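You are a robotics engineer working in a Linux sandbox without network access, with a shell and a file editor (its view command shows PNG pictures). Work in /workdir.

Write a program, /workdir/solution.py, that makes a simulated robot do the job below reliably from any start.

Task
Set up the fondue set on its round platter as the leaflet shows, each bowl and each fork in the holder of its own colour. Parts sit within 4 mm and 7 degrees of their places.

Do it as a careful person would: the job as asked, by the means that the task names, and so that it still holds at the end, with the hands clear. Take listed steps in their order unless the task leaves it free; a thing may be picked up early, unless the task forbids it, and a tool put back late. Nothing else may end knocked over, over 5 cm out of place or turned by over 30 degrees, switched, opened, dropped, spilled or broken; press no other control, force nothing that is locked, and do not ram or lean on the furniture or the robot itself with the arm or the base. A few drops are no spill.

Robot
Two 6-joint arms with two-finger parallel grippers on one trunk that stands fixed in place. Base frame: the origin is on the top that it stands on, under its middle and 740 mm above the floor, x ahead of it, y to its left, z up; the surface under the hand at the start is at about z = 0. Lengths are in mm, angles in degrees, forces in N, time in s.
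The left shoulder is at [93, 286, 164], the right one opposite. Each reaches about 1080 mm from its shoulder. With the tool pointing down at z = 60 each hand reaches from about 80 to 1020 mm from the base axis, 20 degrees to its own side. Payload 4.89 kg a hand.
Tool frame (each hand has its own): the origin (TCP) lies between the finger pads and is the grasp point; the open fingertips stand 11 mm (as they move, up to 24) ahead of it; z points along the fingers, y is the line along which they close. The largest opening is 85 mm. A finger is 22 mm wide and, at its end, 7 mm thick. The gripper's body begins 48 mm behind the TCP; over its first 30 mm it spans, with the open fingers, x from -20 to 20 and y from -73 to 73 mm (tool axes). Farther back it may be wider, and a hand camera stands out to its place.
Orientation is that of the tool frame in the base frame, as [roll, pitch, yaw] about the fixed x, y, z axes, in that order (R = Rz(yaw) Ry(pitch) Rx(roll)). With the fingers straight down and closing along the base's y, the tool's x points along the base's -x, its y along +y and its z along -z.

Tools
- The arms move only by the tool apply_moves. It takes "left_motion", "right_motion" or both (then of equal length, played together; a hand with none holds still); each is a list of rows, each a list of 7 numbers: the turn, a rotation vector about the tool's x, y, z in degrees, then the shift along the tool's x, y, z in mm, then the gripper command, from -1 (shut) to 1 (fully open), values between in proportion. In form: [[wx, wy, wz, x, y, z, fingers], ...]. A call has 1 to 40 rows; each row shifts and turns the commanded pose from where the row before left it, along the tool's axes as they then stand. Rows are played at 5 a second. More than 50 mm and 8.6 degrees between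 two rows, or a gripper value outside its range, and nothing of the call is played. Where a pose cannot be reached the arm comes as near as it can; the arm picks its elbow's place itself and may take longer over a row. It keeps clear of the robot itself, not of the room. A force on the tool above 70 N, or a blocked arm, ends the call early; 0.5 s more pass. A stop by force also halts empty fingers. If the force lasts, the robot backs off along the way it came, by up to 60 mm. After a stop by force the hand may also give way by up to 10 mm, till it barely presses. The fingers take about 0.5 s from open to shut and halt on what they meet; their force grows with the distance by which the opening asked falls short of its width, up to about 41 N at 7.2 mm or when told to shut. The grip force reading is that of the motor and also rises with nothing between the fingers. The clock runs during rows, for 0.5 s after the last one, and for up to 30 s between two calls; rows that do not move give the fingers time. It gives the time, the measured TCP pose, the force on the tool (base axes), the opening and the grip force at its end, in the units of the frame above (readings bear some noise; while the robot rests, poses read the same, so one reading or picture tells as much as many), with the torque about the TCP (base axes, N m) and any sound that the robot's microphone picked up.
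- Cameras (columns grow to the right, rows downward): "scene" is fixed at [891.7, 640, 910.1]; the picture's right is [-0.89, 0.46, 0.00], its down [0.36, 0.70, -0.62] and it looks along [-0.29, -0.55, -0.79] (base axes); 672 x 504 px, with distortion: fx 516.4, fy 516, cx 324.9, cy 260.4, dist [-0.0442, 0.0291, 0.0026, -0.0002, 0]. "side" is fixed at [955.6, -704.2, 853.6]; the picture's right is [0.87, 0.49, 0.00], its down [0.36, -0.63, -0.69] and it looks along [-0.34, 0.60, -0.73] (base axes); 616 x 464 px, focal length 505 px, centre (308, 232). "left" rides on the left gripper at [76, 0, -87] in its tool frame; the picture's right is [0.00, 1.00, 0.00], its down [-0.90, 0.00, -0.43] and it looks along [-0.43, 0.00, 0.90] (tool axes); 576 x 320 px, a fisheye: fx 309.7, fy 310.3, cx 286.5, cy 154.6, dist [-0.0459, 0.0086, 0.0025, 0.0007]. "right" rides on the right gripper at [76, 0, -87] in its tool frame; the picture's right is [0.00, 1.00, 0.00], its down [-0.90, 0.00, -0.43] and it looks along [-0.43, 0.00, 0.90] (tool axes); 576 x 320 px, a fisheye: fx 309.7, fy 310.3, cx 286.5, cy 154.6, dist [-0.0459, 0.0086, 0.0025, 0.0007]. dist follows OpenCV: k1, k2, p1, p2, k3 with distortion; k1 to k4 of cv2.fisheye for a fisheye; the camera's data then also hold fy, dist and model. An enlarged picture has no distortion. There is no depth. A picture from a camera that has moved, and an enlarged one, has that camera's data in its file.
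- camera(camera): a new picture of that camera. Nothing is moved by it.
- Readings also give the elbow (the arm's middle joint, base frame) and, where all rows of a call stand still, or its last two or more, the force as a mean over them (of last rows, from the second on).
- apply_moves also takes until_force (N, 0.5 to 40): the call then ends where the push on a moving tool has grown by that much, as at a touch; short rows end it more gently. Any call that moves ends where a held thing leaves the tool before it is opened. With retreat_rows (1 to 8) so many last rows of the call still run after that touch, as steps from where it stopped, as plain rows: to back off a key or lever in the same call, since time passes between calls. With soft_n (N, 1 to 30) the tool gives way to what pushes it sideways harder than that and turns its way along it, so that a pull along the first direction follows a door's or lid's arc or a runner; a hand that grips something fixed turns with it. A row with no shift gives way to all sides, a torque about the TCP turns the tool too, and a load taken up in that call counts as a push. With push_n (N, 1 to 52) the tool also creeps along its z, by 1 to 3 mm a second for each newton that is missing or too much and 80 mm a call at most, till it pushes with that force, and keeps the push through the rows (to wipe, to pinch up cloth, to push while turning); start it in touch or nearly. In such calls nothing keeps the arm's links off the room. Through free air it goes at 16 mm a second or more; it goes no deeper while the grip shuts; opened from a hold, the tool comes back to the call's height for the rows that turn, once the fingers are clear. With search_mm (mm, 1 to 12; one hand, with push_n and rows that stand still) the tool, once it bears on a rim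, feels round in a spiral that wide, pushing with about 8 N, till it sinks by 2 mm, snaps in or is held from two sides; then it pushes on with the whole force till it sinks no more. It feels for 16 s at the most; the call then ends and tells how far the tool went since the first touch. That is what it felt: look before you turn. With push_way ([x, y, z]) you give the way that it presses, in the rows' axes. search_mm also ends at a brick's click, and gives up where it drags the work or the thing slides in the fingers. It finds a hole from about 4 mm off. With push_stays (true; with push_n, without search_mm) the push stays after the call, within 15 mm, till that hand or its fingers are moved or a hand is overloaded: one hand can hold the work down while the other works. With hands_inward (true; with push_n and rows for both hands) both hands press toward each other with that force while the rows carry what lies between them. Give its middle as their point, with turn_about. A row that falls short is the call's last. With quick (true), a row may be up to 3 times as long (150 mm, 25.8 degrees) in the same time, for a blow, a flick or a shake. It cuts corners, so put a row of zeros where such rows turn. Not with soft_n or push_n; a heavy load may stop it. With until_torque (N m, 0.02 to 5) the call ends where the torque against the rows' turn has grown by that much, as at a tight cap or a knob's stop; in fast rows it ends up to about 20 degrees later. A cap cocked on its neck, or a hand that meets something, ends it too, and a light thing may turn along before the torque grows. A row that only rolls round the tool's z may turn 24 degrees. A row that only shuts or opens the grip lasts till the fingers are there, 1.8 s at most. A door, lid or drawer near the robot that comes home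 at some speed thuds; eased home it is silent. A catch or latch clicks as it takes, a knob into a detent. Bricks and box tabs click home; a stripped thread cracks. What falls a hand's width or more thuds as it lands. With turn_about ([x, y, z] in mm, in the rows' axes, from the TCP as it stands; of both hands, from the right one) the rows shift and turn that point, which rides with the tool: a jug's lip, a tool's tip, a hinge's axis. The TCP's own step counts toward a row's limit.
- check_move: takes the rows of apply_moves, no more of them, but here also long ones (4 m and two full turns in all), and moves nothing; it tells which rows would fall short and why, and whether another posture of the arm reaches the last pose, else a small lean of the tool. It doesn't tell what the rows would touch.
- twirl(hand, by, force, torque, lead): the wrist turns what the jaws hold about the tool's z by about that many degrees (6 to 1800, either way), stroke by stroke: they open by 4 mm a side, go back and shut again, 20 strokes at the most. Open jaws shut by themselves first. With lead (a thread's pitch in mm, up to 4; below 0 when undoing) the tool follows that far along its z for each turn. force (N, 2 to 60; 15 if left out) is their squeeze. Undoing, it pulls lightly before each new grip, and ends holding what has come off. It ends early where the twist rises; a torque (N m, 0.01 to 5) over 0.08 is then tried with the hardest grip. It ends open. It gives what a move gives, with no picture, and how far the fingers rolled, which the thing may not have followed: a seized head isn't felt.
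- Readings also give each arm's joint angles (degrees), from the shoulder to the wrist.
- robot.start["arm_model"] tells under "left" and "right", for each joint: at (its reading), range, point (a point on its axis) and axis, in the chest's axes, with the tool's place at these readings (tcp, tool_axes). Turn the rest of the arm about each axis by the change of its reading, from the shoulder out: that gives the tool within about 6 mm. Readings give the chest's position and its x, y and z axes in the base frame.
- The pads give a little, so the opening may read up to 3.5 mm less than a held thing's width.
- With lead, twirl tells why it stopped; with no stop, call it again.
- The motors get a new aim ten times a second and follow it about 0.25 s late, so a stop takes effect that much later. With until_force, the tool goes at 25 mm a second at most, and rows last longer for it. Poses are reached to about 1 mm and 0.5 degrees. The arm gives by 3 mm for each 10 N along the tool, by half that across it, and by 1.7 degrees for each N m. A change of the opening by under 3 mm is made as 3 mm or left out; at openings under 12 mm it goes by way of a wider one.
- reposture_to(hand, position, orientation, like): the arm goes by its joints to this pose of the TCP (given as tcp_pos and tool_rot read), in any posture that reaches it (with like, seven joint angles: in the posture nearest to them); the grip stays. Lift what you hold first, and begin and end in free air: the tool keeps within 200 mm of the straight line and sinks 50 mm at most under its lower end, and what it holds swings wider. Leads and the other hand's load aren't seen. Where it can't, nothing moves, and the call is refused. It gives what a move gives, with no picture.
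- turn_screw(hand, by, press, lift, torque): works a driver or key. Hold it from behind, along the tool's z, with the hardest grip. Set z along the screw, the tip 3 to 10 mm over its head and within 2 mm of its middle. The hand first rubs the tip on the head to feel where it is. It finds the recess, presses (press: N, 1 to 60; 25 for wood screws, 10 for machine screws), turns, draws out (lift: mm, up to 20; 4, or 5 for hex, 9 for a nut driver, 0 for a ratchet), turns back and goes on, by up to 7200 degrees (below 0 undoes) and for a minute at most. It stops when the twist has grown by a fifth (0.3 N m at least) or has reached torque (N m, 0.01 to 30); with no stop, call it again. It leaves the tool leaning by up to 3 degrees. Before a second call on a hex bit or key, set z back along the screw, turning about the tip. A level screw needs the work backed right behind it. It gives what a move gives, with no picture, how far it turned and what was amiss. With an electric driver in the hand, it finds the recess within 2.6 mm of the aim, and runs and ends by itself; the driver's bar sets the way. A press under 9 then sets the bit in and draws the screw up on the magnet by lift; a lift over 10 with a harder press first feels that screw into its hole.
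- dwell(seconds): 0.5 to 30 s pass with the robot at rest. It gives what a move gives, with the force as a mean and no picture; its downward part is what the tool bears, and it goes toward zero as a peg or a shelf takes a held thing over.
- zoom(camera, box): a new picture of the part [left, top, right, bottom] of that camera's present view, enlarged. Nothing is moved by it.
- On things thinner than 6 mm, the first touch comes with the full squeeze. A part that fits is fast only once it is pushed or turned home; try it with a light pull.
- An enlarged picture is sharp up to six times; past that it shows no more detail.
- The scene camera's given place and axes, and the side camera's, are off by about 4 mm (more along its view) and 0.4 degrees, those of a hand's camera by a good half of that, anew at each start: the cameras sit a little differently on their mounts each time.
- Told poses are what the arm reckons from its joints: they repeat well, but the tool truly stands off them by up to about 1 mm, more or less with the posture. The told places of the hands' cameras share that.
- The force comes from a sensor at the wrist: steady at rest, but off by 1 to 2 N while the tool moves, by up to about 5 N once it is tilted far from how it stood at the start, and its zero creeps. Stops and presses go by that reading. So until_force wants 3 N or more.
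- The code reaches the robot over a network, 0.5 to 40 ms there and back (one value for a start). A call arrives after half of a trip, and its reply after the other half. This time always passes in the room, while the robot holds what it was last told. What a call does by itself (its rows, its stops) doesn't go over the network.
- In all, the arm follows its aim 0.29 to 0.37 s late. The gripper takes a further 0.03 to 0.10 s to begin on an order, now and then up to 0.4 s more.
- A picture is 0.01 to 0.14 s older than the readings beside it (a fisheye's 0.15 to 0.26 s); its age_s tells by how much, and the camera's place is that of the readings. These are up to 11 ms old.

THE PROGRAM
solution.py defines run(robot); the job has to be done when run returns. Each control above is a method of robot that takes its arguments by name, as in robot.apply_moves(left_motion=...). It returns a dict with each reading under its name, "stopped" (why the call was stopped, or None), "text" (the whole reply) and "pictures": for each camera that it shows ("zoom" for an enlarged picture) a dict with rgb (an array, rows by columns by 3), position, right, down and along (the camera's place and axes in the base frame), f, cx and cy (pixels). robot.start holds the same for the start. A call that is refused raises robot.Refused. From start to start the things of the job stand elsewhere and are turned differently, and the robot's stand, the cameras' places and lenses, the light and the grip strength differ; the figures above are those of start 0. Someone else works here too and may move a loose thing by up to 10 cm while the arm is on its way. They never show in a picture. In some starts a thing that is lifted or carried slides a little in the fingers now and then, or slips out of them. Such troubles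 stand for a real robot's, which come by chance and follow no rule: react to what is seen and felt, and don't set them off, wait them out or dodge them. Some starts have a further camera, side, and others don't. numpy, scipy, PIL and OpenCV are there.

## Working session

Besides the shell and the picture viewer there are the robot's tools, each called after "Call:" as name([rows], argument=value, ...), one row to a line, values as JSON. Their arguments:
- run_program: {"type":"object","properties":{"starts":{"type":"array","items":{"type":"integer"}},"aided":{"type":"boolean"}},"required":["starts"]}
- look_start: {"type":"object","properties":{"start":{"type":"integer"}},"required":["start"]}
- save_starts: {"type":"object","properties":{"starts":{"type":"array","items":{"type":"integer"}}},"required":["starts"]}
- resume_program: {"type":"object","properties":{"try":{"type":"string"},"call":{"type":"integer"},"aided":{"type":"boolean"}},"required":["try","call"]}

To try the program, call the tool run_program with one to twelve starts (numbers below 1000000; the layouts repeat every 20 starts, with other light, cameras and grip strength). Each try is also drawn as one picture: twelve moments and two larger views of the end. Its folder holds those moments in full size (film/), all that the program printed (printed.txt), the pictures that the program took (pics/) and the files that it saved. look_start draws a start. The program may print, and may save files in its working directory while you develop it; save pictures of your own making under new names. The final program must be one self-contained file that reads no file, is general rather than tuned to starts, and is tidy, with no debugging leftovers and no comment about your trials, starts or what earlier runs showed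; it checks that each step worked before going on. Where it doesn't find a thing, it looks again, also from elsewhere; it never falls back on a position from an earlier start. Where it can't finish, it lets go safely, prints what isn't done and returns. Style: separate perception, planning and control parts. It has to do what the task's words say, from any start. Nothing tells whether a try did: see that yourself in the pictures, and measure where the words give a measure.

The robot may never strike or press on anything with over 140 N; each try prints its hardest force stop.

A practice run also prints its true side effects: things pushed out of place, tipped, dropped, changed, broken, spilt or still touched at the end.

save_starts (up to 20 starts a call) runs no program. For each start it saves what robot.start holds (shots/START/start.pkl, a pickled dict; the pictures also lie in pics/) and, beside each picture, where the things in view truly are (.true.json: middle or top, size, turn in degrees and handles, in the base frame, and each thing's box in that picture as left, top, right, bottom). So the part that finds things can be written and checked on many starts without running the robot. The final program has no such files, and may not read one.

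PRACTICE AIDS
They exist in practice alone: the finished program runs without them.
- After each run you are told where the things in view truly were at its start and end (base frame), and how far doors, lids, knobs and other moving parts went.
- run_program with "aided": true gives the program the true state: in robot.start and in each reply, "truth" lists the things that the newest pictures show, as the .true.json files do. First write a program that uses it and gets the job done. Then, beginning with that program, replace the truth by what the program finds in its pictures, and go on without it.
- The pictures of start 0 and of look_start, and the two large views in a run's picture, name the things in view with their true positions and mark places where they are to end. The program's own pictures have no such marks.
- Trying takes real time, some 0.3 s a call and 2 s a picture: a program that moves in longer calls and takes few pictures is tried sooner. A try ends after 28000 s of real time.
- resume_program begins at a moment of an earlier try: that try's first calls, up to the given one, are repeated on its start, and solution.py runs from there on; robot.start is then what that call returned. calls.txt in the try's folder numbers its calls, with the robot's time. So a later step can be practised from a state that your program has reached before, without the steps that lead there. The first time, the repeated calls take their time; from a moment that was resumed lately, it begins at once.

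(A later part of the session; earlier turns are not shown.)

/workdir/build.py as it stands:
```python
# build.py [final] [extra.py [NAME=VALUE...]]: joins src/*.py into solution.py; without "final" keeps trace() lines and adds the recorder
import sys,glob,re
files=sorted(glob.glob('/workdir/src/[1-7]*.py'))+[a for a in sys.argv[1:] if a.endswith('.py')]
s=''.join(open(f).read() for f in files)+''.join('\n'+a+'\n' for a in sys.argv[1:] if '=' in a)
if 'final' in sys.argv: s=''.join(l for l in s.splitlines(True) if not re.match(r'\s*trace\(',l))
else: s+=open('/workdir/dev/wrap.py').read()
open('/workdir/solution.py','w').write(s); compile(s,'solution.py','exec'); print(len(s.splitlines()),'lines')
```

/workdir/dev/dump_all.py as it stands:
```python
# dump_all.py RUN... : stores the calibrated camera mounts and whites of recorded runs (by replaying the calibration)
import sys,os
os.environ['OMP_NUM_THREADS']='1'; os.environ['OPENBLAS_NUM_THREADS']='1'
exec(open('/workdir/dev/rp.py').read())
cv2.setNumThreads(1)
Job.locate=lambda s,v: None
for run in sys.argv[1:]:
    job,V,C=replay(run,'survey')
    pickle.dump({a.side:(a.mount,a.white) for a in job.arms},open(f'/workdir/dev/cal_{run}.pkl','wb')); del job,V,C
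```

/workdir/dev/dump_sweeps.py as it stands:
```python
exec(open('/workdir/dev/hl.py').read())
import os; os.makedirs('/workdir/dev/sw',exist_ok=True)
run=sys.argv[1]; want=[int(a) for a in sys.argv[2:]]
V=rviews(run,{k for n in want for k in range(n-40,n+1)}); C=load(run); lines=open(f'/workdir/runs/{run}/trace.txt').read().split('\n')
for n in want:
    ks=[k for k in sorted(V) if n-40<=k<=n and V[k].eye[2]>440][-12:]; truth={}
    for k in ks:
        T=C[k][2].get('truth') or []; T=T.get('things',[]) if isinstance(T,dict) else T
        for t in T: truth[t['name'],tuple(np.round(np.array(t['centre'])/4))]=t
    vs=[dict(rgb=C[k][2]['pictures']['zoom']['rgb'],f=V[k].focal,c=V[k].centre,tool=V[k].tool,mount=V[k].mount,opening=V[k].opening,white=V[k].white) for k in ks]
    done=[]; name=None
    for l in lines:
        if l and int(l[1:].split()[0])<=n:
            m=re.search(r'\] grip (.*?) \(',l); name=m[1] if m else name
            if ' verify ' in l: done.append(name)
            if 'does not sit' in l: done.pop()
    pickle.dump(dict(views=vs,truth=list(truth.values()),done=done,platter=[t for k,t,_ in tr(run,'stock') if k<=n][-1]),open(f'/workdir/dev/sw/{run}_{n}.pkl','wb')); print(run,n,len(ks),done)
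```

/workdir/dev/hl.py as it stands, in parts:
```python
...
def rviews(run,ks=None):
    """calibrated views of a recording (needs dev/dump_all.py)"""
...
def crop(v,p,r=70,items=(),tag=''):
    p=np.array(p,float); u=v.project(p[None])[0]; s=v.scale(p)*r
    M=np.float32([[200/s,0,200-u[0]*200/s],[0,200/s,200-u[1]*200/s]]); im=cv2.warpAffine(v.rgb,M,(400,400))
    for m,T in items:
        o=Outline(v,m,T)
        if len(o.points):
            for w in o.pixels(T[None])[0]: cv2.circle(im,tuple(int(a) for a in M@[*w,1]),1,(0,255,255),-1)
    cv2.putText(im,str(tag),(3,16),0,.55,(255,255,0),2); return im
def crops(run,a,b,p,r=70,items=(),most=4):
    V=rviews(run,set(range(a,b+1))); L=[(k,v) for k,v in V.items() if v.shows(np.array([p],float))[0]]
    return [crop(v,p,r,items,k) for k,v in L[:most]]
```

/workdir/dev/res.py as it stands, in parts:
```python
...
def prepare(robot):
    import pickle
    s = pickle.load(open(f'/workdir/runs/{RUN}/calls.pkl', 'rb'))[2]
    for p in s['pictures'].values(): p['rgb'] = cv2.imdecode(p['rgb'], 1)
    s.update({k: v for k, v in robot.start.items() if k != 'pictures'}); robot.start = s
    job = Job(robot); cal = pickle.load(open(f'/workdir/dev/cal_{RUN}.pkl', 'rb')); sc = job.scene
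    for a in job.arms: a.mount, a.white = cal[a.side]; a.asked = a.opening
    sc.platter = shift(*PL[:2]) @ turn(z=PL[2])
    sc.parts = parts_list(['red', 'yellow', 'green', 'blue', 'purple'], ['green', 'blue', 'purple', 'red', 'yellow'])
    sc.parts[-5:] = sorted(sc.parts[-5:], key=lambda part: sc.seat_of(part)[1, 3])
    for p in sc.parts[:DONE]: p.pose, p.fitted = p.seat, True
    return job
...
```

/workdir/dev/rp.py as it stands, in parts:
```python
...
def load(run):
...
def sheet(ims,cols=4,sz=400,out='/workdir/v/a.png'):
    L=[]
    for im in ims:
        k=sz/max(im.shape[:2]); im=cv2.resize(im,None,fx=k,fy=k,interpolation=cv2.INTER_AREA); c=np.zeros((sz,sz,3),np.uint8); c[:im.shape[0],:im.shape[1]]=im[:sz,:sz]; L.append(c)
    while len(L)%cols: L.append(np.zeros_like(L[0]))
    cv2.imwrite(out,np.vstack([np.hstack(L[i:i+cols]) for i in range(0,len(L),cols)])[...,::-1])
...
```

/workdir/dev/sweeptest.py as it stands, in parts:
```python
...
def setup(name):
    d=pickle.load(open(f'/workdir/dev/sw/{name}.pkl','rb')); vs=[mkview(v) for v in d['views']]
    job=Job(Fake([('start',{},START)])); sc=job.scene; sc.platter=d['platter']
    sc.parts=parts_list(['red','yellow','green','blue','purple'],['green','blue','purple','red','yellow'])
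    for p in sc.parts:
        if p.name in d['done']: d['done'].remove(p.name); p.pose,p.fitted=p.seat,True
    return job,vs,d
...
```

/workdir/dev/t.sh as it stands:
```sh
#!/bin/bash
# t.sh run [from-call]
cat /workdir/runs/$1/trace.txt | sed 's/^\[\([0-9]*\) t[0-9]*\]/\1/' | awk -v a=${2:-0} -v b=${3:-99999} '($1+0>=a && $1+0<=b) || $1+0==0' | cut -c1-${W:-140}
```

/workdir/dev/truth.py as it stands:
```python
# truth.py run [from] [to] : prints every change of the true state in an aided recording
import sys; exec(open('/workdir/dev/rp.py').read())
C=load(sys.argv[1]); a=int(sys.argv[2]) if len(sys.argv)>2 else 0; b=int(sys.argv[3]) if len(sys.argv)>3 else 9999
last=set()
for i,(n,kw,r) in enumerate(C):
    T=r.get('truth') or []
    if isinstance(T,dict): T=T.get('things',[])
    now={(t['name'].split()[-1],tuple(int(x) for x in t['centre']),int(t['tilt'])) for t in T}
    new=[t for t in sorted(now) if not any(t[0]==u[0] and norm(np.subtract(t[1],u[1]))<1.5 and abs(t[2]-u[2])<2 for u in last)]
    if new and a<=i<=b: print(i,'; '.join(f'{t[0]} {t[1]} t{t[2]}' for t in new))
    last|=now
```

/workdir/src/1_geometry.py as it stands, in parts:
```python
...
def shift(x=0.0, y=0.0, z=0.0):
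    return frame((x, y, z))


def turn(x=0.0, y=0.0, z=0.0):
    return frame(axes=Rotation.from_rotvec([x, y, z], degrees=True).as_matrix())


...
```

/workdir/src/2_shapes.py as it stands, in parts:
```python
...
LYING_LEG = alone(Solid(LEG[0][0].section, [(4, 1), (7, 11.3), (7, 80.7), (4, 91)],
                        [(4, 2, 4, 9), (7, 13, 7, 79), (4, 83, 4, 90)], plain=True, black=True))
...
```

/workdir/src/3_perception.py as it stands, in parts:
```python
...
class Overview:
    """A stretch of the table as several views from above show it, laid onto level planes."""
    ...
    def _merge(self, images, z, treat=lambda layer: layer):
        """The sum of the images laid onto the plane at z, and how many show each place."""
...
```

```bash
cd /workdir && timeout 500 python3 dev/sweeptest.py crown 037_start12_139 | cut -c1-150; timeout 300 python3 dev/sweeptest.py fork 037_start3_1058 037_start3_1211 | grep -v "fork 0" | cut -c1-250; for r in "17 183" "8 193" "5 154" "3 174"; do set -- $r; grep "^\[$2 .*stock" runs/037_start$1/trace.txt; done
```

```text
== 037_start12_139 [([626.0, -131.0, 21.0], 151)]
  spot crown 0 (621.4 -127.5 11.3 h-6.2 t37.4) 0.32 0.84
   -> [(array([ 625., -131.,   18.]), 37)] 74
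== 037_start3_1058 [([581.0, 116.0, 26.0], 94), ([567.0, -134.0, 129.0], 7), ([705.0, 442.0, 119.0], 5)]
  spot red fork 2 (523.1 25.5 31.6 h56.9 t93.4) 0.24 1.0
  spot yellow fork 1 (564.1 -121.3 22.3 h-72.1 t7.1) 0.42 0.99
  spot yellow fork 1 (563.8 -121.4 21.9 h-72.1 t7.1) 0.42 0.99
   -> [(array([582., 115.,  25.]), 93)] 67
== 037_start3_1211 [([482.0, 265.0, 42.0], 88), ([569.0, -128.0, 130.0], 3), ([656.0, 2.0, 130.0], 4)]
  spot red fork 2 (583.6 229.1 41.1 h160.8 t89.0) 0.32 1.0
   -> [(array([482., 264.,  43.]), 89)] 40
[183 t346] stock (538.7 0.6 0.1 h1.7 t0.0) 0.45
[193 t352] stock (570.6 2.4 0.2 h-1.0 t0.0) 0.41
[154 t279] stock (540.2 5.4 0.1 h-1.1 t0.0) 0.39
[174 t322] stock (526.8 -4.4 0.2 h-0.1 t0.0) 0.4
```

```bash
cd /workdir && W=170 dev/t.sh 037_start12 139 187 | grep -v "there?\|spot [a-bd-z]\|spot cu"; python3 dev/dump_sweeps.py 037_start12 187 >/dev/null; timeout 500 python3 dev/sweeptest.py crown 037_start12_187 | cut -c1-150; python3 dev/truth.py 037_start12 139 187 | grep -i crown | head
```

```text
139 stock (530.1 4.7 -0.5 h-0.0 t0.0) 0.45
139   spot crown 0 (621.5 -127.4 11.0 h-6.4 t37.4) 0.37 0.93
139 grip crown (633.5 -137.7 31.7 h-56.3 t37.4) 28.72
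143   either way (621.3 -125.6 8.0 h-4.9 t28.4) 0.47 42.34 (628.3 -133.7 27.4 h174.7 t150.5) 0.54 68.02
143 inspect crown (628.3 -133.7 27.4 h174.7 t150.5) [54.4 54.3] 0.67
143 grip crown (624.5 -129.7 29.4 h-46.7 t1.6) 135.37
147   either way (628.9 -133.9 27.1 h174.9 t150.2) 0.51 66.46 (621.8 -126.0 7.9 h-4.7 t27.8) 0.33 14.36
147 inspect crown (628.9 -133.9 27.1 h174.9 t150.2) [52.9 48. ] 0.49
147 grip crown (625.1 -129.9 29.1 h-46.2 t0.6) 130.35
150 at grip False [ 0.1 -0.4 -0. ]
151   confirm (-0.1 0.3 -0.2 h-0.3 t0.4) 0.42 0.58
153 lifted 58.0
153 lay down (550.2 -236.3 42.7 h-160.0 t98.0) (548.5 -236.9 48.3 h20.0 t51.7) 0.0
155     laid True [-0.2  0.1 -0.6]
187 stock (530.0 4.9 -0.5 h0.0 t0.0) 0.46
== 037_start12_187 [([573.0, -227.0, 27.0], 17)]
  spot crown 4 (575.6 -227.8 19.1 h-0.4 t17.0) 0.48 0.88
   -> [(array([ 573., -227.,   27.]), 17)] 70
153 crown (626, -131, 40) t151
154 crown (543, -239, 54) t99
155 crown (543, -239, 41) t99
156 crown (573, -227, 27) t17
```

```bash
cd /workdir && python3 - <<'E'
s=open('dev/res.py').read()
s=s.replace("""    import pickle
""","""    import pickle
    if 'CASES' in globals(): globals().update(min(CASES, key=lambda c: abs(c['T'] - robot.start['time'])))
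""")
open('dev/res.py','w').write(s)
E
python3 - <<'E'
import pickle
for r,n in(('17',183),('8',193),('5',154),('3',174)):
    f=open(f'/workdir/runs/037_start{r}/calls.pkl','rb')
    for i in range(n+1): c=pickle.load(f)
    print(r,n,c[0],c[2].get('time'))
E
sed -n '181,185p' runs/037_start17/calls.txt | cut -c1-150
python3 build.py dev/res.py "CASES=[dict(T=346,RUN='037_start17',DONE=3,PL=(538.7,.6,1.7)),dict(T=352,RUN='037_start8',DONE=5,PL=(570.6,2.4,-1)),dict(T=279,RUN='037_start5',DONE=3,PL=(540.2,5.4,-1.1)),dict(T=322,RUN='037_start3',DONE=4,PL=(526.8,-4.4,-.1))]" UPTO=6 "UPSET=('leg',)"
```

```text
17 183 zoom None
8 193 zoom None
5 154 zoom None
3 174 zoom None
181 343.2 s zoom
182 346.0 s apply_moves
183 346.0 s zoom
184 376.8 s apply_moves
185 379.0 s apply_moves
2111 lines
```

Call:
resume_program(try="037_start17", call=182, aided=true)

```text
start 17: the program ran to its end; ended at 1243 s after 426 calls; force stops 0; side effects: none; picture: runs/038_start17/film.png
truly, at the start (base frame, mm): fondue platter middle [538.0, 0.0, 41.0], turned 92.0 degrees; burner cup middle [423.0, -208.0, 29.0], turned 90.0 degrees; fuel gel tin middle [510.0, -205.0, 23.0], turned 90.0 degrees; burner crown middle [728.0, -397.0, 16.0], turned -45.0 degrees; trivet leg middle [680.0, 292.0, 59.0], turned 90.0 degrees; trivet leg middle [680.0, 338.0, 59.0], turned 90.0 degrees; trivet leg middle [680.0, 384.0, 59.0], turned 90.0 degrees; trivet ring middle [633.0, -255.0, 17.0], turned 90.0 degrees; fondue pan middle [475.0, -365.0, 48.0], turned 135.0 degrees; splash guard middle [465.0, 355.0, 25.0], turned 90.0 degrees; sauce bowl middle [507.0, 214.0, 30.0], turned 90.0 degrees; fondue fork middle [629.0, 442.0, 119.0], turned 90.0 degrees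; sauce bowl middle [626.0, 385.0, 30.0], turned -93.0 degrees; fondue fork middle [553.0, 442.0, 119.0], turned 90.0 degrees; sauce bowl middle [680.0, 214.0, 30.0], turned 90.0 degrees; fondue fork middle [705.0, 442.0, 119.0], turned 90.0 degrees
truly, at the end (base frame, mm): fondue platter middle [538.0, 0.0, 41.0], turned 92.0 degrees; burner cup middle [538.0, -1.0, 39.0], turned 106.0 degrees; fuel gel tin middle [538.0, -2.0, 37.0], turned 111.0 degrees; burner crown middle [538.0, -1.0, 58.0], turned 27.0 degrees; trivet leg middle [502.0, 158.0, 7.0], turned -91.0 degrees; trivet leg middle [470.0, -2.0, 69.0], turned -14.0 degrees; trivet leg middle [574.0, -58.0, 69.0], turned -58.0 degrees; trivet ring middle [633.0, -255.0, 17.0], turned 90.0 degrees; fondue pan middle [475.0, -365.0, 48.0], turned 135.0 degrees; splash guard middle [465.0, 356.0, 25.0], turned 90.0 degrees; sauce bowl middle [507.0, 215.0, 30.0], turned 90.0 degrees; fondue fork middle [629.0, 443.0, 119.0], turned 90.0 degrees; sauce bowl middle [626.0, 386.0, 30.0], turned -93.0 degrees; fondue fork middle [553.0, 443.0, 119.0], turned 90.0 degrees; sauce bowl middle [680.0, 215.0, 30.0], turned 90.0 degrees; fondue fork middle [705.0, 443.0, 119.0], turned 90.0 degrees
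leg: it is not where it was seen
leg: it is not where it was seen
leg: it is not where it was seen
leg: it is not where it was seen
leg: it is not where it was seen
leg: it is not where it was seen
leg: it is not where it was seen
leg: it is not where it was seen
Not done: leg, trivet, red bowl, yellow bowl, green bowl, blue bowl, purple bowl, pan, guard, yellow fork, red fork, green fork, purple fork, blue fork
calls 426 sim 1243.1 cpu 513
```

Call:
resume_program(try="037_start8", call=192, aided=true)

```text
start 8: the program ran to its end; ended at 923 s after 243 calls; force stops 0; side effects: none; picture: runs/039_start8/film.png
truly, at the start (base frame, mm): fondue platter middle [570.0, 2.0, 41.0], turned 89.0 degrees; burner cup middle [423.0, -208.0, 29.0], turned 90.0 degrees; fuel gel tin middle [510.0, -205.0, 23.0], turned 90.0 degrees; burner crown middle [718.0, -459.0, 16.0], turned 120.0 degrees; trivet leg middle [680.0, 292.0, 59.0], turned 90.0 degrees; trivet leg middle [680.0, 338.0, 59.0], turned 90.0 degrees; trivet leg middle [680.0, 384.0, 59.0], turned 90.0 degrees; trivet ring middle [633.0, -255.0, 17.0], turned 90.0 degrees; fondue pan middle [475.0, -365.0, 48.0], turned 135.0 degrees; splash guard middle [465.0, 355.0, 25.0], turned 90.0 degrees; sauce bowl middle [507.0, 214.0, 30.0], turned 90.0 degrees; fondue fork middle [629.0, 442.0, 119.0], turned 90.0 degrees; sauce bowl middle [592.0, 334.0, 30.0], turned -161.0 degrees; fondue fork middle [553.0, 442.0, 119.0], turned 90.0 degrees; sauce bowl middle [680.0, 214.0, 30.0], turned 90.0 degrees; fondue fork middle [705.0, 442.0, 119.0], turned 90.0 degrees
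truly, at the end (base frame, mm): fondue platter middle [570.0, 2.0, 41.0], turned 89.0 degrees; burner cup middle [569.0, 2.0, 39.0], turned 105.0 degrees; fuel gel tin middle [568.0, 1.0, 37.0], turned 111.0 degrees; burner crown middle [569.0, 2.0, 58.0], turned -120.0 degrees; trivet leg middle [502.0, 4.0, 69.0], turned 104.0 degrees; trivet leg middle [604.0, -57.0, 69.0], turned -16.0 degrees; trivet leg middle [605.0, 61.0, 69.0], turned -135.0 degrees; trivet ring middle [633.0, -255.0, 17.0], turned 90.0 degrees; fondue pan middle [475.0, -365.0, 48.0], turned 135.0 degrees; splash guard middle [472.0, 362.0, 25.0], turned 88.0 degrees; sauce bowl middle [510.0, 220.0, 30.0], turned 88.0 degrees; fondue fork middle [639.0, 444.0, 119.0], turned 88.0 degrees; sauce bowl middle [579.0, 351.0, 30.0], turned -164.0 degrees; fondue fork middle [563.0, 448.0, 119.0], turned 91.0 degrees; sauce bowl middle [683.0, 215.0, 30.0], turned 88.0 degrees; fondue fork middle [715.0, 442.0, 119.0], turned 88.0 degrees
calls 243 sim 923.2 cpu 226
```

Call:
resume_program(try="037_start3", call=173, aided=true)

```text
start 3: the program ran to its end; ended at 580 s after 122 calls; force stops 0; side effects: none; picture: runs/040_start3/film.png
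truly, at the start (base frame, mm): fondue platter middle [529.0, 0.0, 41.0], turned 91.0 degrees; burner cup middle [429.0, -210.0, 29.0], turned 91.0 degrees; fuel gel tin middle [516.0, -206.0, 23.0], turned 91.0 degrees; burner crown middle [732.0, -412.0, 17.0], turned -89.0 degrees; trivet leg middle [680.0, 292.0, 59.0], turned 90.0 degrees; trivet leg middle [680.0, 338.0, 59.0], turned 90.0 degrees; trivet leg middle [680.0, 384.0, 59.0], turned 90.0 degrees; trivet ring middle [640.0, -253.0, 17.0], turned 91.0 degrees; fondue pan middle [484.0, -366.0, 48.0], turned 136.0 degrees; splash guard middle [465.0, 355.0, 25.0], turned 90.0 degrees; sauce bowl middle [507.0, 214.0, 30.0], turned 90.0 degrees; fondue fork middle [629.0, 442.0, 119.0], turned 90.0 degrees; sauce bowl middle [621.0, 370.0, 30.0], turned -165.0 degrees; fondue fork middle [553.0, 442.0, 119.0], turned 90.0 degrees; sauce bowl middle [680.0, 214.0, 30.0], turned 90.0 degrees; fondue fork middle [705.0, 442.0, 119.0], turned 90.0 degrees
truly, at the end (base frame, mm): fondue platter middle [527.0, -4.0, 41.0], turned 90.0 degrees; burner cup middle [526.0, -4.0, 39.0], turned 108.0 degrees; fuel gel tin middle [525.0, -5.0, 37.0], turned 93.0 degrees; burner crown middle [526.0, -4.0, 58.0], turned -71.0 degrees; trivet leg middle [458.0, -4.0, 69.0], turned 148.0 degrees; trivet leg middle [560.0, 55.0, 69.0], turned -14.0 degrees; trivet leg middle [561.0, -63.0, 69.0], turned -58.0 degrees; trivet ring middle [640.0, -253.0, 17.0], turned 91.0 degrees; fondue pan middle [484.0, -366.0, 48.0], turned 136.0 degrees; splash guard middle [465.0, 355.0, 25.0], turned 90.0 degrees; sauce bowl middle [507.0, 214.0, 30.0], turned 90.0 degrees; fondue fork middle [629.0, 442.0, 119.0], turned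 90.0 degrees; sauce bowl middle [621.0, 370.0, 30.0], turned -165.0 degrees; fondue fork middle [553.0, 442.0, 119.0], turned 90.0 degrees; sauce bowl middle [680.0, 214.0, 30.0], turned 90.0 degrees; fondue fork middle [705.0, 442.0, 119.0], turned 90.0 degrees
calls 122 sim 580.0 cpu 64
```

```bash
cd /workdir && W=150 dev/t.sh 038_start17 | grep -v "there?\|spot [a-km-z]" | head -60; echo; W=150 dev/t.sh 039_start8 | grep -v "there?\|spot [a-km-z]" | head -70
```

```text
30 stock (538.6 0.3 -0.0 h1.7 t0.0) 0.44
30   spot leg 0 (680.1 384.8 11.9 h-0.0 t0.0) 0.51 1.0
30   spot leg 0 (680.0 338.7 12.7 h0.0 t0.0) 0.57 1.0
30   spot leg 0 (680.1 384.8 11.9 h-0.0 t0.0) 0.51 1.0
30   spot leg 2 (447.5 156.6 -0.4 h-0.5 t75.2) 0.46 0.99
32 grip leg (680.0 338.7 79.3 h60.0 t0.0) 0.32
36 inspect leg (680.1 338.3 13.0 h0.0 t0.0) [63.5 69.1] 1.0
36 grip leg (680.1 338.3 79.6 h60.0 t0.0) -4.68
38 at grip False [0.7 0.7 0.1]
39   confirm (0.3 0.0 -0.3 h0.0 t0.1) 0.76 0.99
41 lifted 14.0
41 seat (470.1 -1.2 89.5 h-43.1 t0.1) 0.0
44   held [0.  0.  0.2] [-0.1 -0.1 -0. ] 0.55 [-0.6  0.   0.9] [-0.1  0.3  0. ] 0.56
44   platter (538.6 0.6 -0.2 h1.6 t0.0) [36.3 37.9]
46     gap True [-0.1 -0.3  0.2]
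51   platter (538.3 0.5 0.4 h1.6 t0.0) [40.5 54.5]
51   free (0.3 -0.0 -0.5 h-0.0 t0.0) 0.76
51   verify (0.2 -0.2 -0.1 h0.0 t0.0) 0.76 0.99
51 grip leg (683.0 379.9 78.5 h120.0 t20.0) 11.52
55 inspect leg (680.4 383.9 13.0 h0.0 t0.0) [69.2 65.3] 1.0
55 grip leg (681.2 381.1 79.8 h105.0 t10.0) 5.2
59 inspect leg (680.1 384.2 13.0 h0.0 t0.0) [71.  72.1] 1.0
59 grip leg (680.8 381.4 79.8 h105.0 t10.0) 0.2
61 at grip False [ 0.4 -0.3  0.3]
62   confirm (-0.2 0.6 -0.2 h0.0 t0.0) 0.67 0.99
64 lifted 14.0
64 seat (571.6 -55.2 89.9 h-43.1 t9.8) 0.0
67   held [-0.2  0.   0. ] [-0.1 -0.1  0. ] 0.62 [-0.9  0.1  0.6] [-0.1  0.5  0. ] 0.63
67   platter (538.6 -0.5 -1.3 h2.1 t0.0) [46.9 38.6]
69     gap True [-0.  -0.1  1.1]
74   platter (538.5 -0.5 -0.8 h2.0 t0.0) [37.5 47.3]
74   free (-0.3 0.1 -0.0 h-0.0 t0.2) 0.75
74   verify (-0.3 -0.1 -0.0 h-0.0 t0.0) 0.75 0.99
74 grip leg (463.7 156.4 24.3 h-31.6 t14.8) 1076.78
78 inspect leg (446.9 155.9 7.2 h0.2 t89.9) [62.9 47.8] 0.99
78 grip leg (468.8 156.0 27.1 h-31.8 t0.1) 1105.28
82 inspect leg (446.9 155.8 6.8 h0.3 t89.8) [62.9 51.7] 0.99
82 grip leg (468.8 155.9 26.7 h-31.7 t0.2) 1095.1
86 inspect leg (446.9 155.8 7.2 h0.4 t90.1) [62.8 51.4] 0.99
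86 grip leg (468.9 156.0 26.9 h-31.6 t0.1) 1105.28
90 inspect leg (446.8 156.0 7.4 h0.3 t90.1) [62.5 51.2] 0.99
90 grip leg (468.8 156.1 27.1 h-31.7 t0.1) 1105.22
95 shoved (433.8 160.9 28.7 h0.3 t0.0) [455.  175.9  28.7] [446.  169.1  29.1]
124 stock (538.8 0.2 -0.8 h1.6 t0.0) 0.43
124   spot leg 2 (456.1 159.0 2.8 h-1.1 t86.3) 0.53 0.92
124   spot leg 2 (547.3 157.9 14.2 h179.4 t98.3) 0.53 0.93
126 grip leg (522.6 158.2 30.6 h-148.8 t8.3) 1655.03
130 inspect leg (548.0 157.2 8.4 h178.6 t90.8) [66.8 22.7] 0.99
130 grip leg (467.7 159.4 27.9 h-1.4 t0.8) 1188.44
134 inspect leg (548.2 157.1 6.3 h178.6 t90.1) [-8.6 57.9] 1.0
134 MISHAP leg it is not where it was seen
165 stock (538.5 0.4 -0.8 h1.7 t0.0) 0.43
165   spot leg 2 (456.2 161.4 1.3 h-4.9 t79.7) 0.53 0.97
167 grip leg (477.7 159.7 25.8 h-4.9 t0.4) 1394.87
171 inspect leg (456.0 159.1 6.6 h-1.3 t90.2) [-7.  57.1] 0.99
171 MISHAP leg it is not where it was seen
202 stock (538.5 0.2 -0.8 h1.6 t0.0) 0.43
202   spot leg 2 (545.6 155.8 22.3 h176.9 t103.6) 0.49 0.99
204 grip leg (476.4 159.6 26.4 h-3.1 t3.7) 1372.01
208 inspect leg (547.6 157.1 7.6 h178.6 t90.2) [-12.5  56.8] 1.0

30 stock (570.5 2.2 0.0 h-0.9 t0.0) 0.41
30   spot leg 2 (588.6 294.8 19.3 h59.1 t90.9) 0.6 0.62
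32 grip leg (624.7 355.1 38.0 h-152.9 t0.9) 63.15
36 inspect leg (635.9 372.9 20.5 h-120.9 t90.3) [66.6 58.8] 0.98
36 grip leg (624.6 353.9 40.2 h-152.9 t0.3) 27.26
39 at grip True [ 0.1  0.2 -6.5]
44 shoved (587.8 282.8 41.3 h-30.9 t0.0) [628.9 301.2  41.3] [628.9 301.6  41.7]
73 stock (570.4 2.4 0.0 h-1.0 t0.0) 0.4
73   spot leg 2 (639.8 386.7 12.1 h-117.9 t79.9) 0.58 0.8
73   spot leg 2 (597.3 306.4 28.2 h62.1 t100.0) 0.58 0.8
73   spot leg 2 (639.1 385.9 20.5 h-117.3 t91.0) 0.63 0.8
75 grip leg (629.0 366.0 39.9 h-149.3 t1.1) 29.44
79 inspect leg (639.6 384.9 19.7 h-117.4 t88.7) [67.2 57.3] 0.99
79 grip leg (629.8 365.7 40.0 h-149.4 t1.4) 57.2
82 at grip True [ 0.4  0.6 -5.3]
87 shoved (597.2 292.0 43.4 h-27.4 t0.0) [637.  312.9  43.4] [636.5 312.4  43.9]
116 stock (570.5 2.4 0.0 h-1.0 t0.0) 0.41
116   spot leg 2 (645.7 392.5 9.8 h-119.6 t78.0) 0.59 0.89
116   spot leg 2 (601.2 314.1 28.7 h60.4 t101.7) 0.59 0.89
118 grip leg (637.1 377.2 33.9 h-88.2 t11.7) 1116.83
122 inspect leg (643.7 391.4 22.7 h-119.3 t87.9) [55.6 29.9] 0.86
122 grip leg (633.4 372.8 43.3 h-151.2 t2.2) 1073.56
126 inspect leg (644.3 388.7 19.0 h-119.8 t89.9) [64.6 61. ] 1.0
126 grip leg (633.4 369.7 38.8 h-151.8 t0.2) 55.08
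129 at grip True [ 1.5 -0.1 -5.8]
134 shoved (597.9 297.8 40.6 h-29.8 t0.0) [638.6 316.9  40.6] [638.6 316.7  41.3]
163 stock (570.6 2.3 0.0 h-1.0 t0.0) 0.42
163   spot leg 2 (594.6 315.7 20.5 h53.2 t91.7) 0.61 0.78
165 grip leg (640.8 377.3 38.5 h53.2 t8.3) 112.68
169 inspect leg (594.9 314.6 19.6 h53.2 t90.1) [66.4 57.5] 1.0
169 grip leg (640.8 375.8 39.7 h53.2 t9.9) 99.62
172 at grip False [-0.1 -0.5 -0. ]
173   confirm (0.5 0.2 -0.2 h-0.0 t0.1) 0.64 0.99
176 lifted 14.1
176 lay down (479.3 252.5 19.0 h20.0 t90.0) (551.2 278.7 39.3 h20.0 t10.1) 15.27
178     laid True [-0.4 -0.1  0.1]
208 stock (570.7 2.3 0.0 h-1.0 t0.0) 0.41
208   spot leg 2 (479.6 252.6 19.0 h20.0 t90.5) 0.3 1.0
208   spot leg 2 (479.6 253.6 14.5 h20.0 t92.5) 0.34 1.0
208   spot leg 3 (566.8 284.4 19.5 h-160.7 t96.7) 0.53 1.0
208   spot leg 3 (566.6 284.4 20.8 h-160.5 t98.8) 0.54 1.0
210 grip leg (543.3 275.8 37.0 h-160.5 t8.8) 13.91
214 inspect leg (566.1 284.2 19.3 h-160.0 t90.2) [67.8 59.4] 1.0
214 grip leg (545.5 276.3 39.0 h-160.0 t1.1) -0.49
217 at grip False [ 0.5  0.2 -0.7]
218   confirm (0.2 -0.1 -0.0 h0.0 t0.0) 0.53 0.99
221 lifted 13.4
222 presented (534.2 47.7 208.5 h-38.1 t0.3) [518.   60.4 229.9]
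222 grip leg (534.0 47.9 275.0 h6.9 t0.3) 2.75
226 inspect leg (534.1 47.7 208.4 h-38.1 t0.0) [55.9 62.2] 1.0
226 grip leg (534.1 47.7 275.0 h6.9 t0.0) -2.26
228 at grip False [-0.   0.2  0.2]
229   confirm (0.2 -0.0 0.0 h0.0 t0.1) 0.51 0.99
233 seat (605.7 60.7 89.4 h44.2 t0.4) 0.0
236   held [ 0.  -0.2 -0.1] [ 0.1 -0.3 -0. ] 0.52 [ 0.6 -0.2 -0.6] [ 0.1 -0.6  0. ] 0.52
236   platter (570.1 2.5 -0.7 h-1.2 t0.0) [37.  33.2]
238     gap True [0.4 0.4 0.8]
243   platter (570.4 2.7 -0.2 h-1.0 t0.0) [37.1 55. ]
243   free (-0.2 -0.1 0.3 h0.0 t0.2) 0.65
243   verify (-0.1 -0.2 -0.0 h-0.0 t0.0) 0.65 0.99
```

```bash
cd /workdir && python3 dev/truth.py 039_start8 0 243 | grep -i "guard\|fork" | head -12; python3 dev/dump_all.py 038_start17 2>&1 | tail -1; cp dev/cal_037_start17.pkl dev/cal_038_start17.pkl; cp dev/cal_037_start8.pkl dev/cal_039_start8.pkl; cat > /tmp/a.py <<'E'
exec(open('dev/hl.py').read())
V=rviews('038_start17',{128,130,132,134,169,171})
T=shift(456.0,159.1,6.6)@turn(z=-1.3)@turn(y=90.2)
ims=[crop(V[k],(500,157,5),80,[(LYING_LEG,T)],k) for k in sorted(V)]
for k in V: print(k,V[k].eye)
ims+=crops('039_start8',70,79,(620,350,19),90,most=2)
sheet(ims,4)
E
python3 /tmp/a.py
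```

```text
0 bowl (507, 214, 30) t0; bowl (580, 341, 30) t0; bowl (680, 214, 30) t0; crown (569, 2, 58) t0; cup (569, 2, 39) t0; fork (553, 442, 119) t5; fork (629, 442, 119) t5; fork (705, 442, 119) t5; guard (465, 355, 25) t0; leg (502, 4, 69) t0; leg (604, -57, 69) t0; leg (612, 334, 19) t90; pan (475, -365, 48) t0; platter (570, 2, 41) t0; ring (633, -255, 17) t0; tin (568, 1, 37) t0
87 bowl (508, 216, 30) t0; bowl (581, 344, 30) t0; fork (557, 445, 119) t5; fork (633, 443, 119) t5; fork (709, 442, 119) t5; guard (468, 358, 25) t0; leg (622, 349, 19) t90
134 bowl (510, 220, 30) t0; bowl (581, 349, 30) t0; bowl (683, 215, 30) t0; fork (563, 448, 119) t5; fork (639, 444, 119) t5; fork (715, 442, 119) t5; guard (472, 362, 25) t0; leg (622, 352, 19) t90
KeyError: 'left'
128 [581.75 131.31 239.24]
130 [586.81 199.11 200.96]
132 [349.5  261.73 238.26]
134 [391.7  159.53 198.46]
169 [363.54 259.64 235.72]
171 [401.41 164.71 195.64]
```

View /workdir/v/a.png

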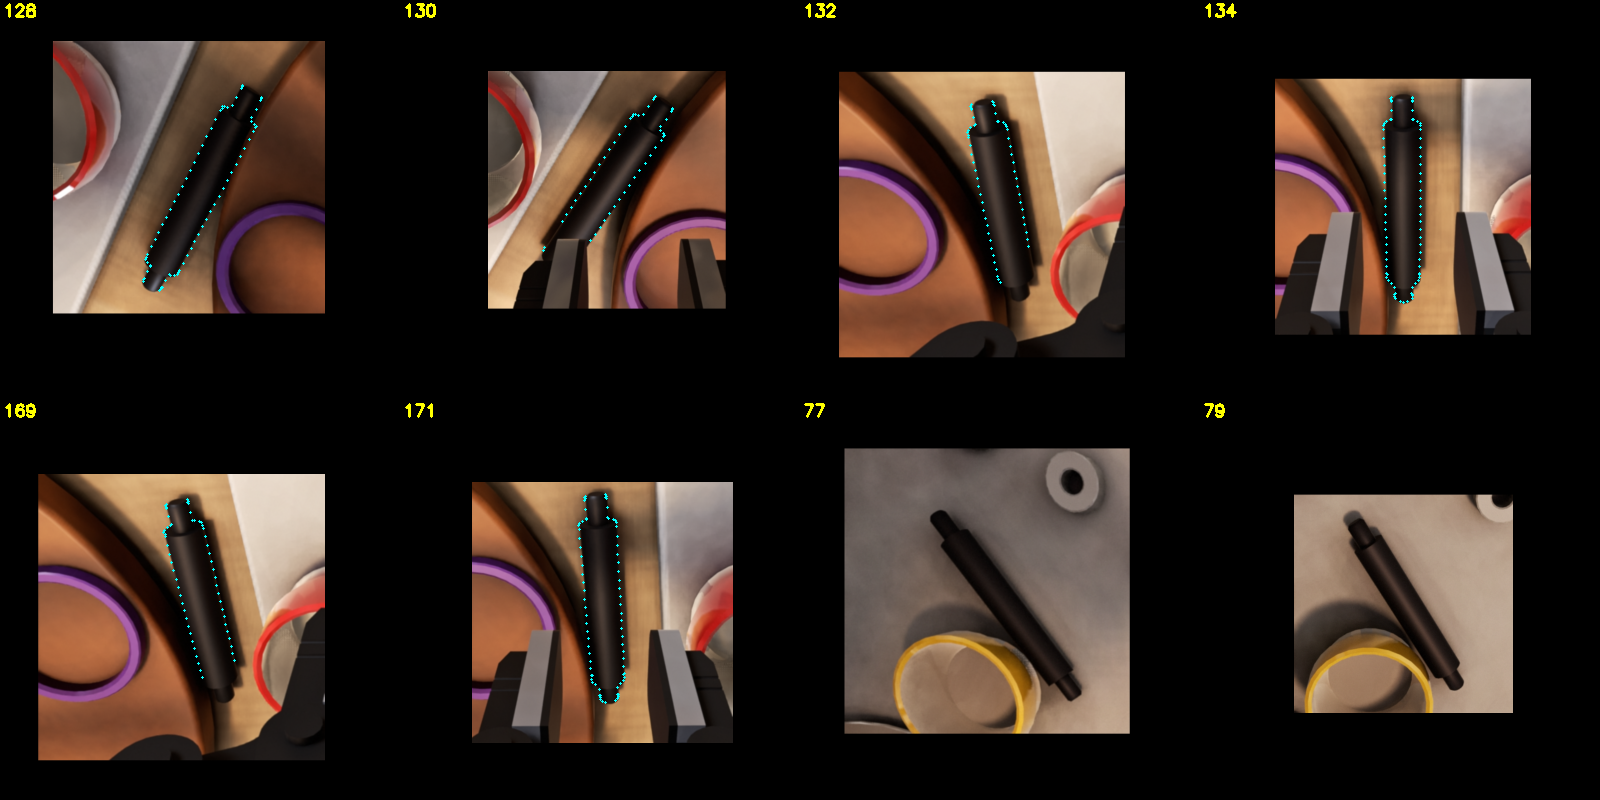

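```bash
cd /workdir && cat > /tmp/a.py <<'E'
exec(open('dev/sweeptest.py').read().split("if __name__")[0])
ims=[]
for name in('037_start17_183','037_start3_1058','037_start12_848','037_start5_154'):
    job,vs,d=setup(name); o=Overview(vs); tot,c=o._merge([v.image for v in vs],12); im=np.clip(tot/np.maximum(c,.1)[...,None],0,255).astype(np.uint8)
    for x in range(300,801,100): cv2.line(im,(int((x-230)/1.25),0),(int((x-230)/1.25),8),(0,255,255))
    for y in range(-500,501,100): cv2.line(im,(0,int((y+600)/1.25)),(8,int((y+600)/1.25)),(0,255,255))
    ims.append(im)
cv2.imwrite('v/a.png',np.hstack(ims)[...,::-1])
E
python3 /tmp/a.py
```

```text
(no output)
```

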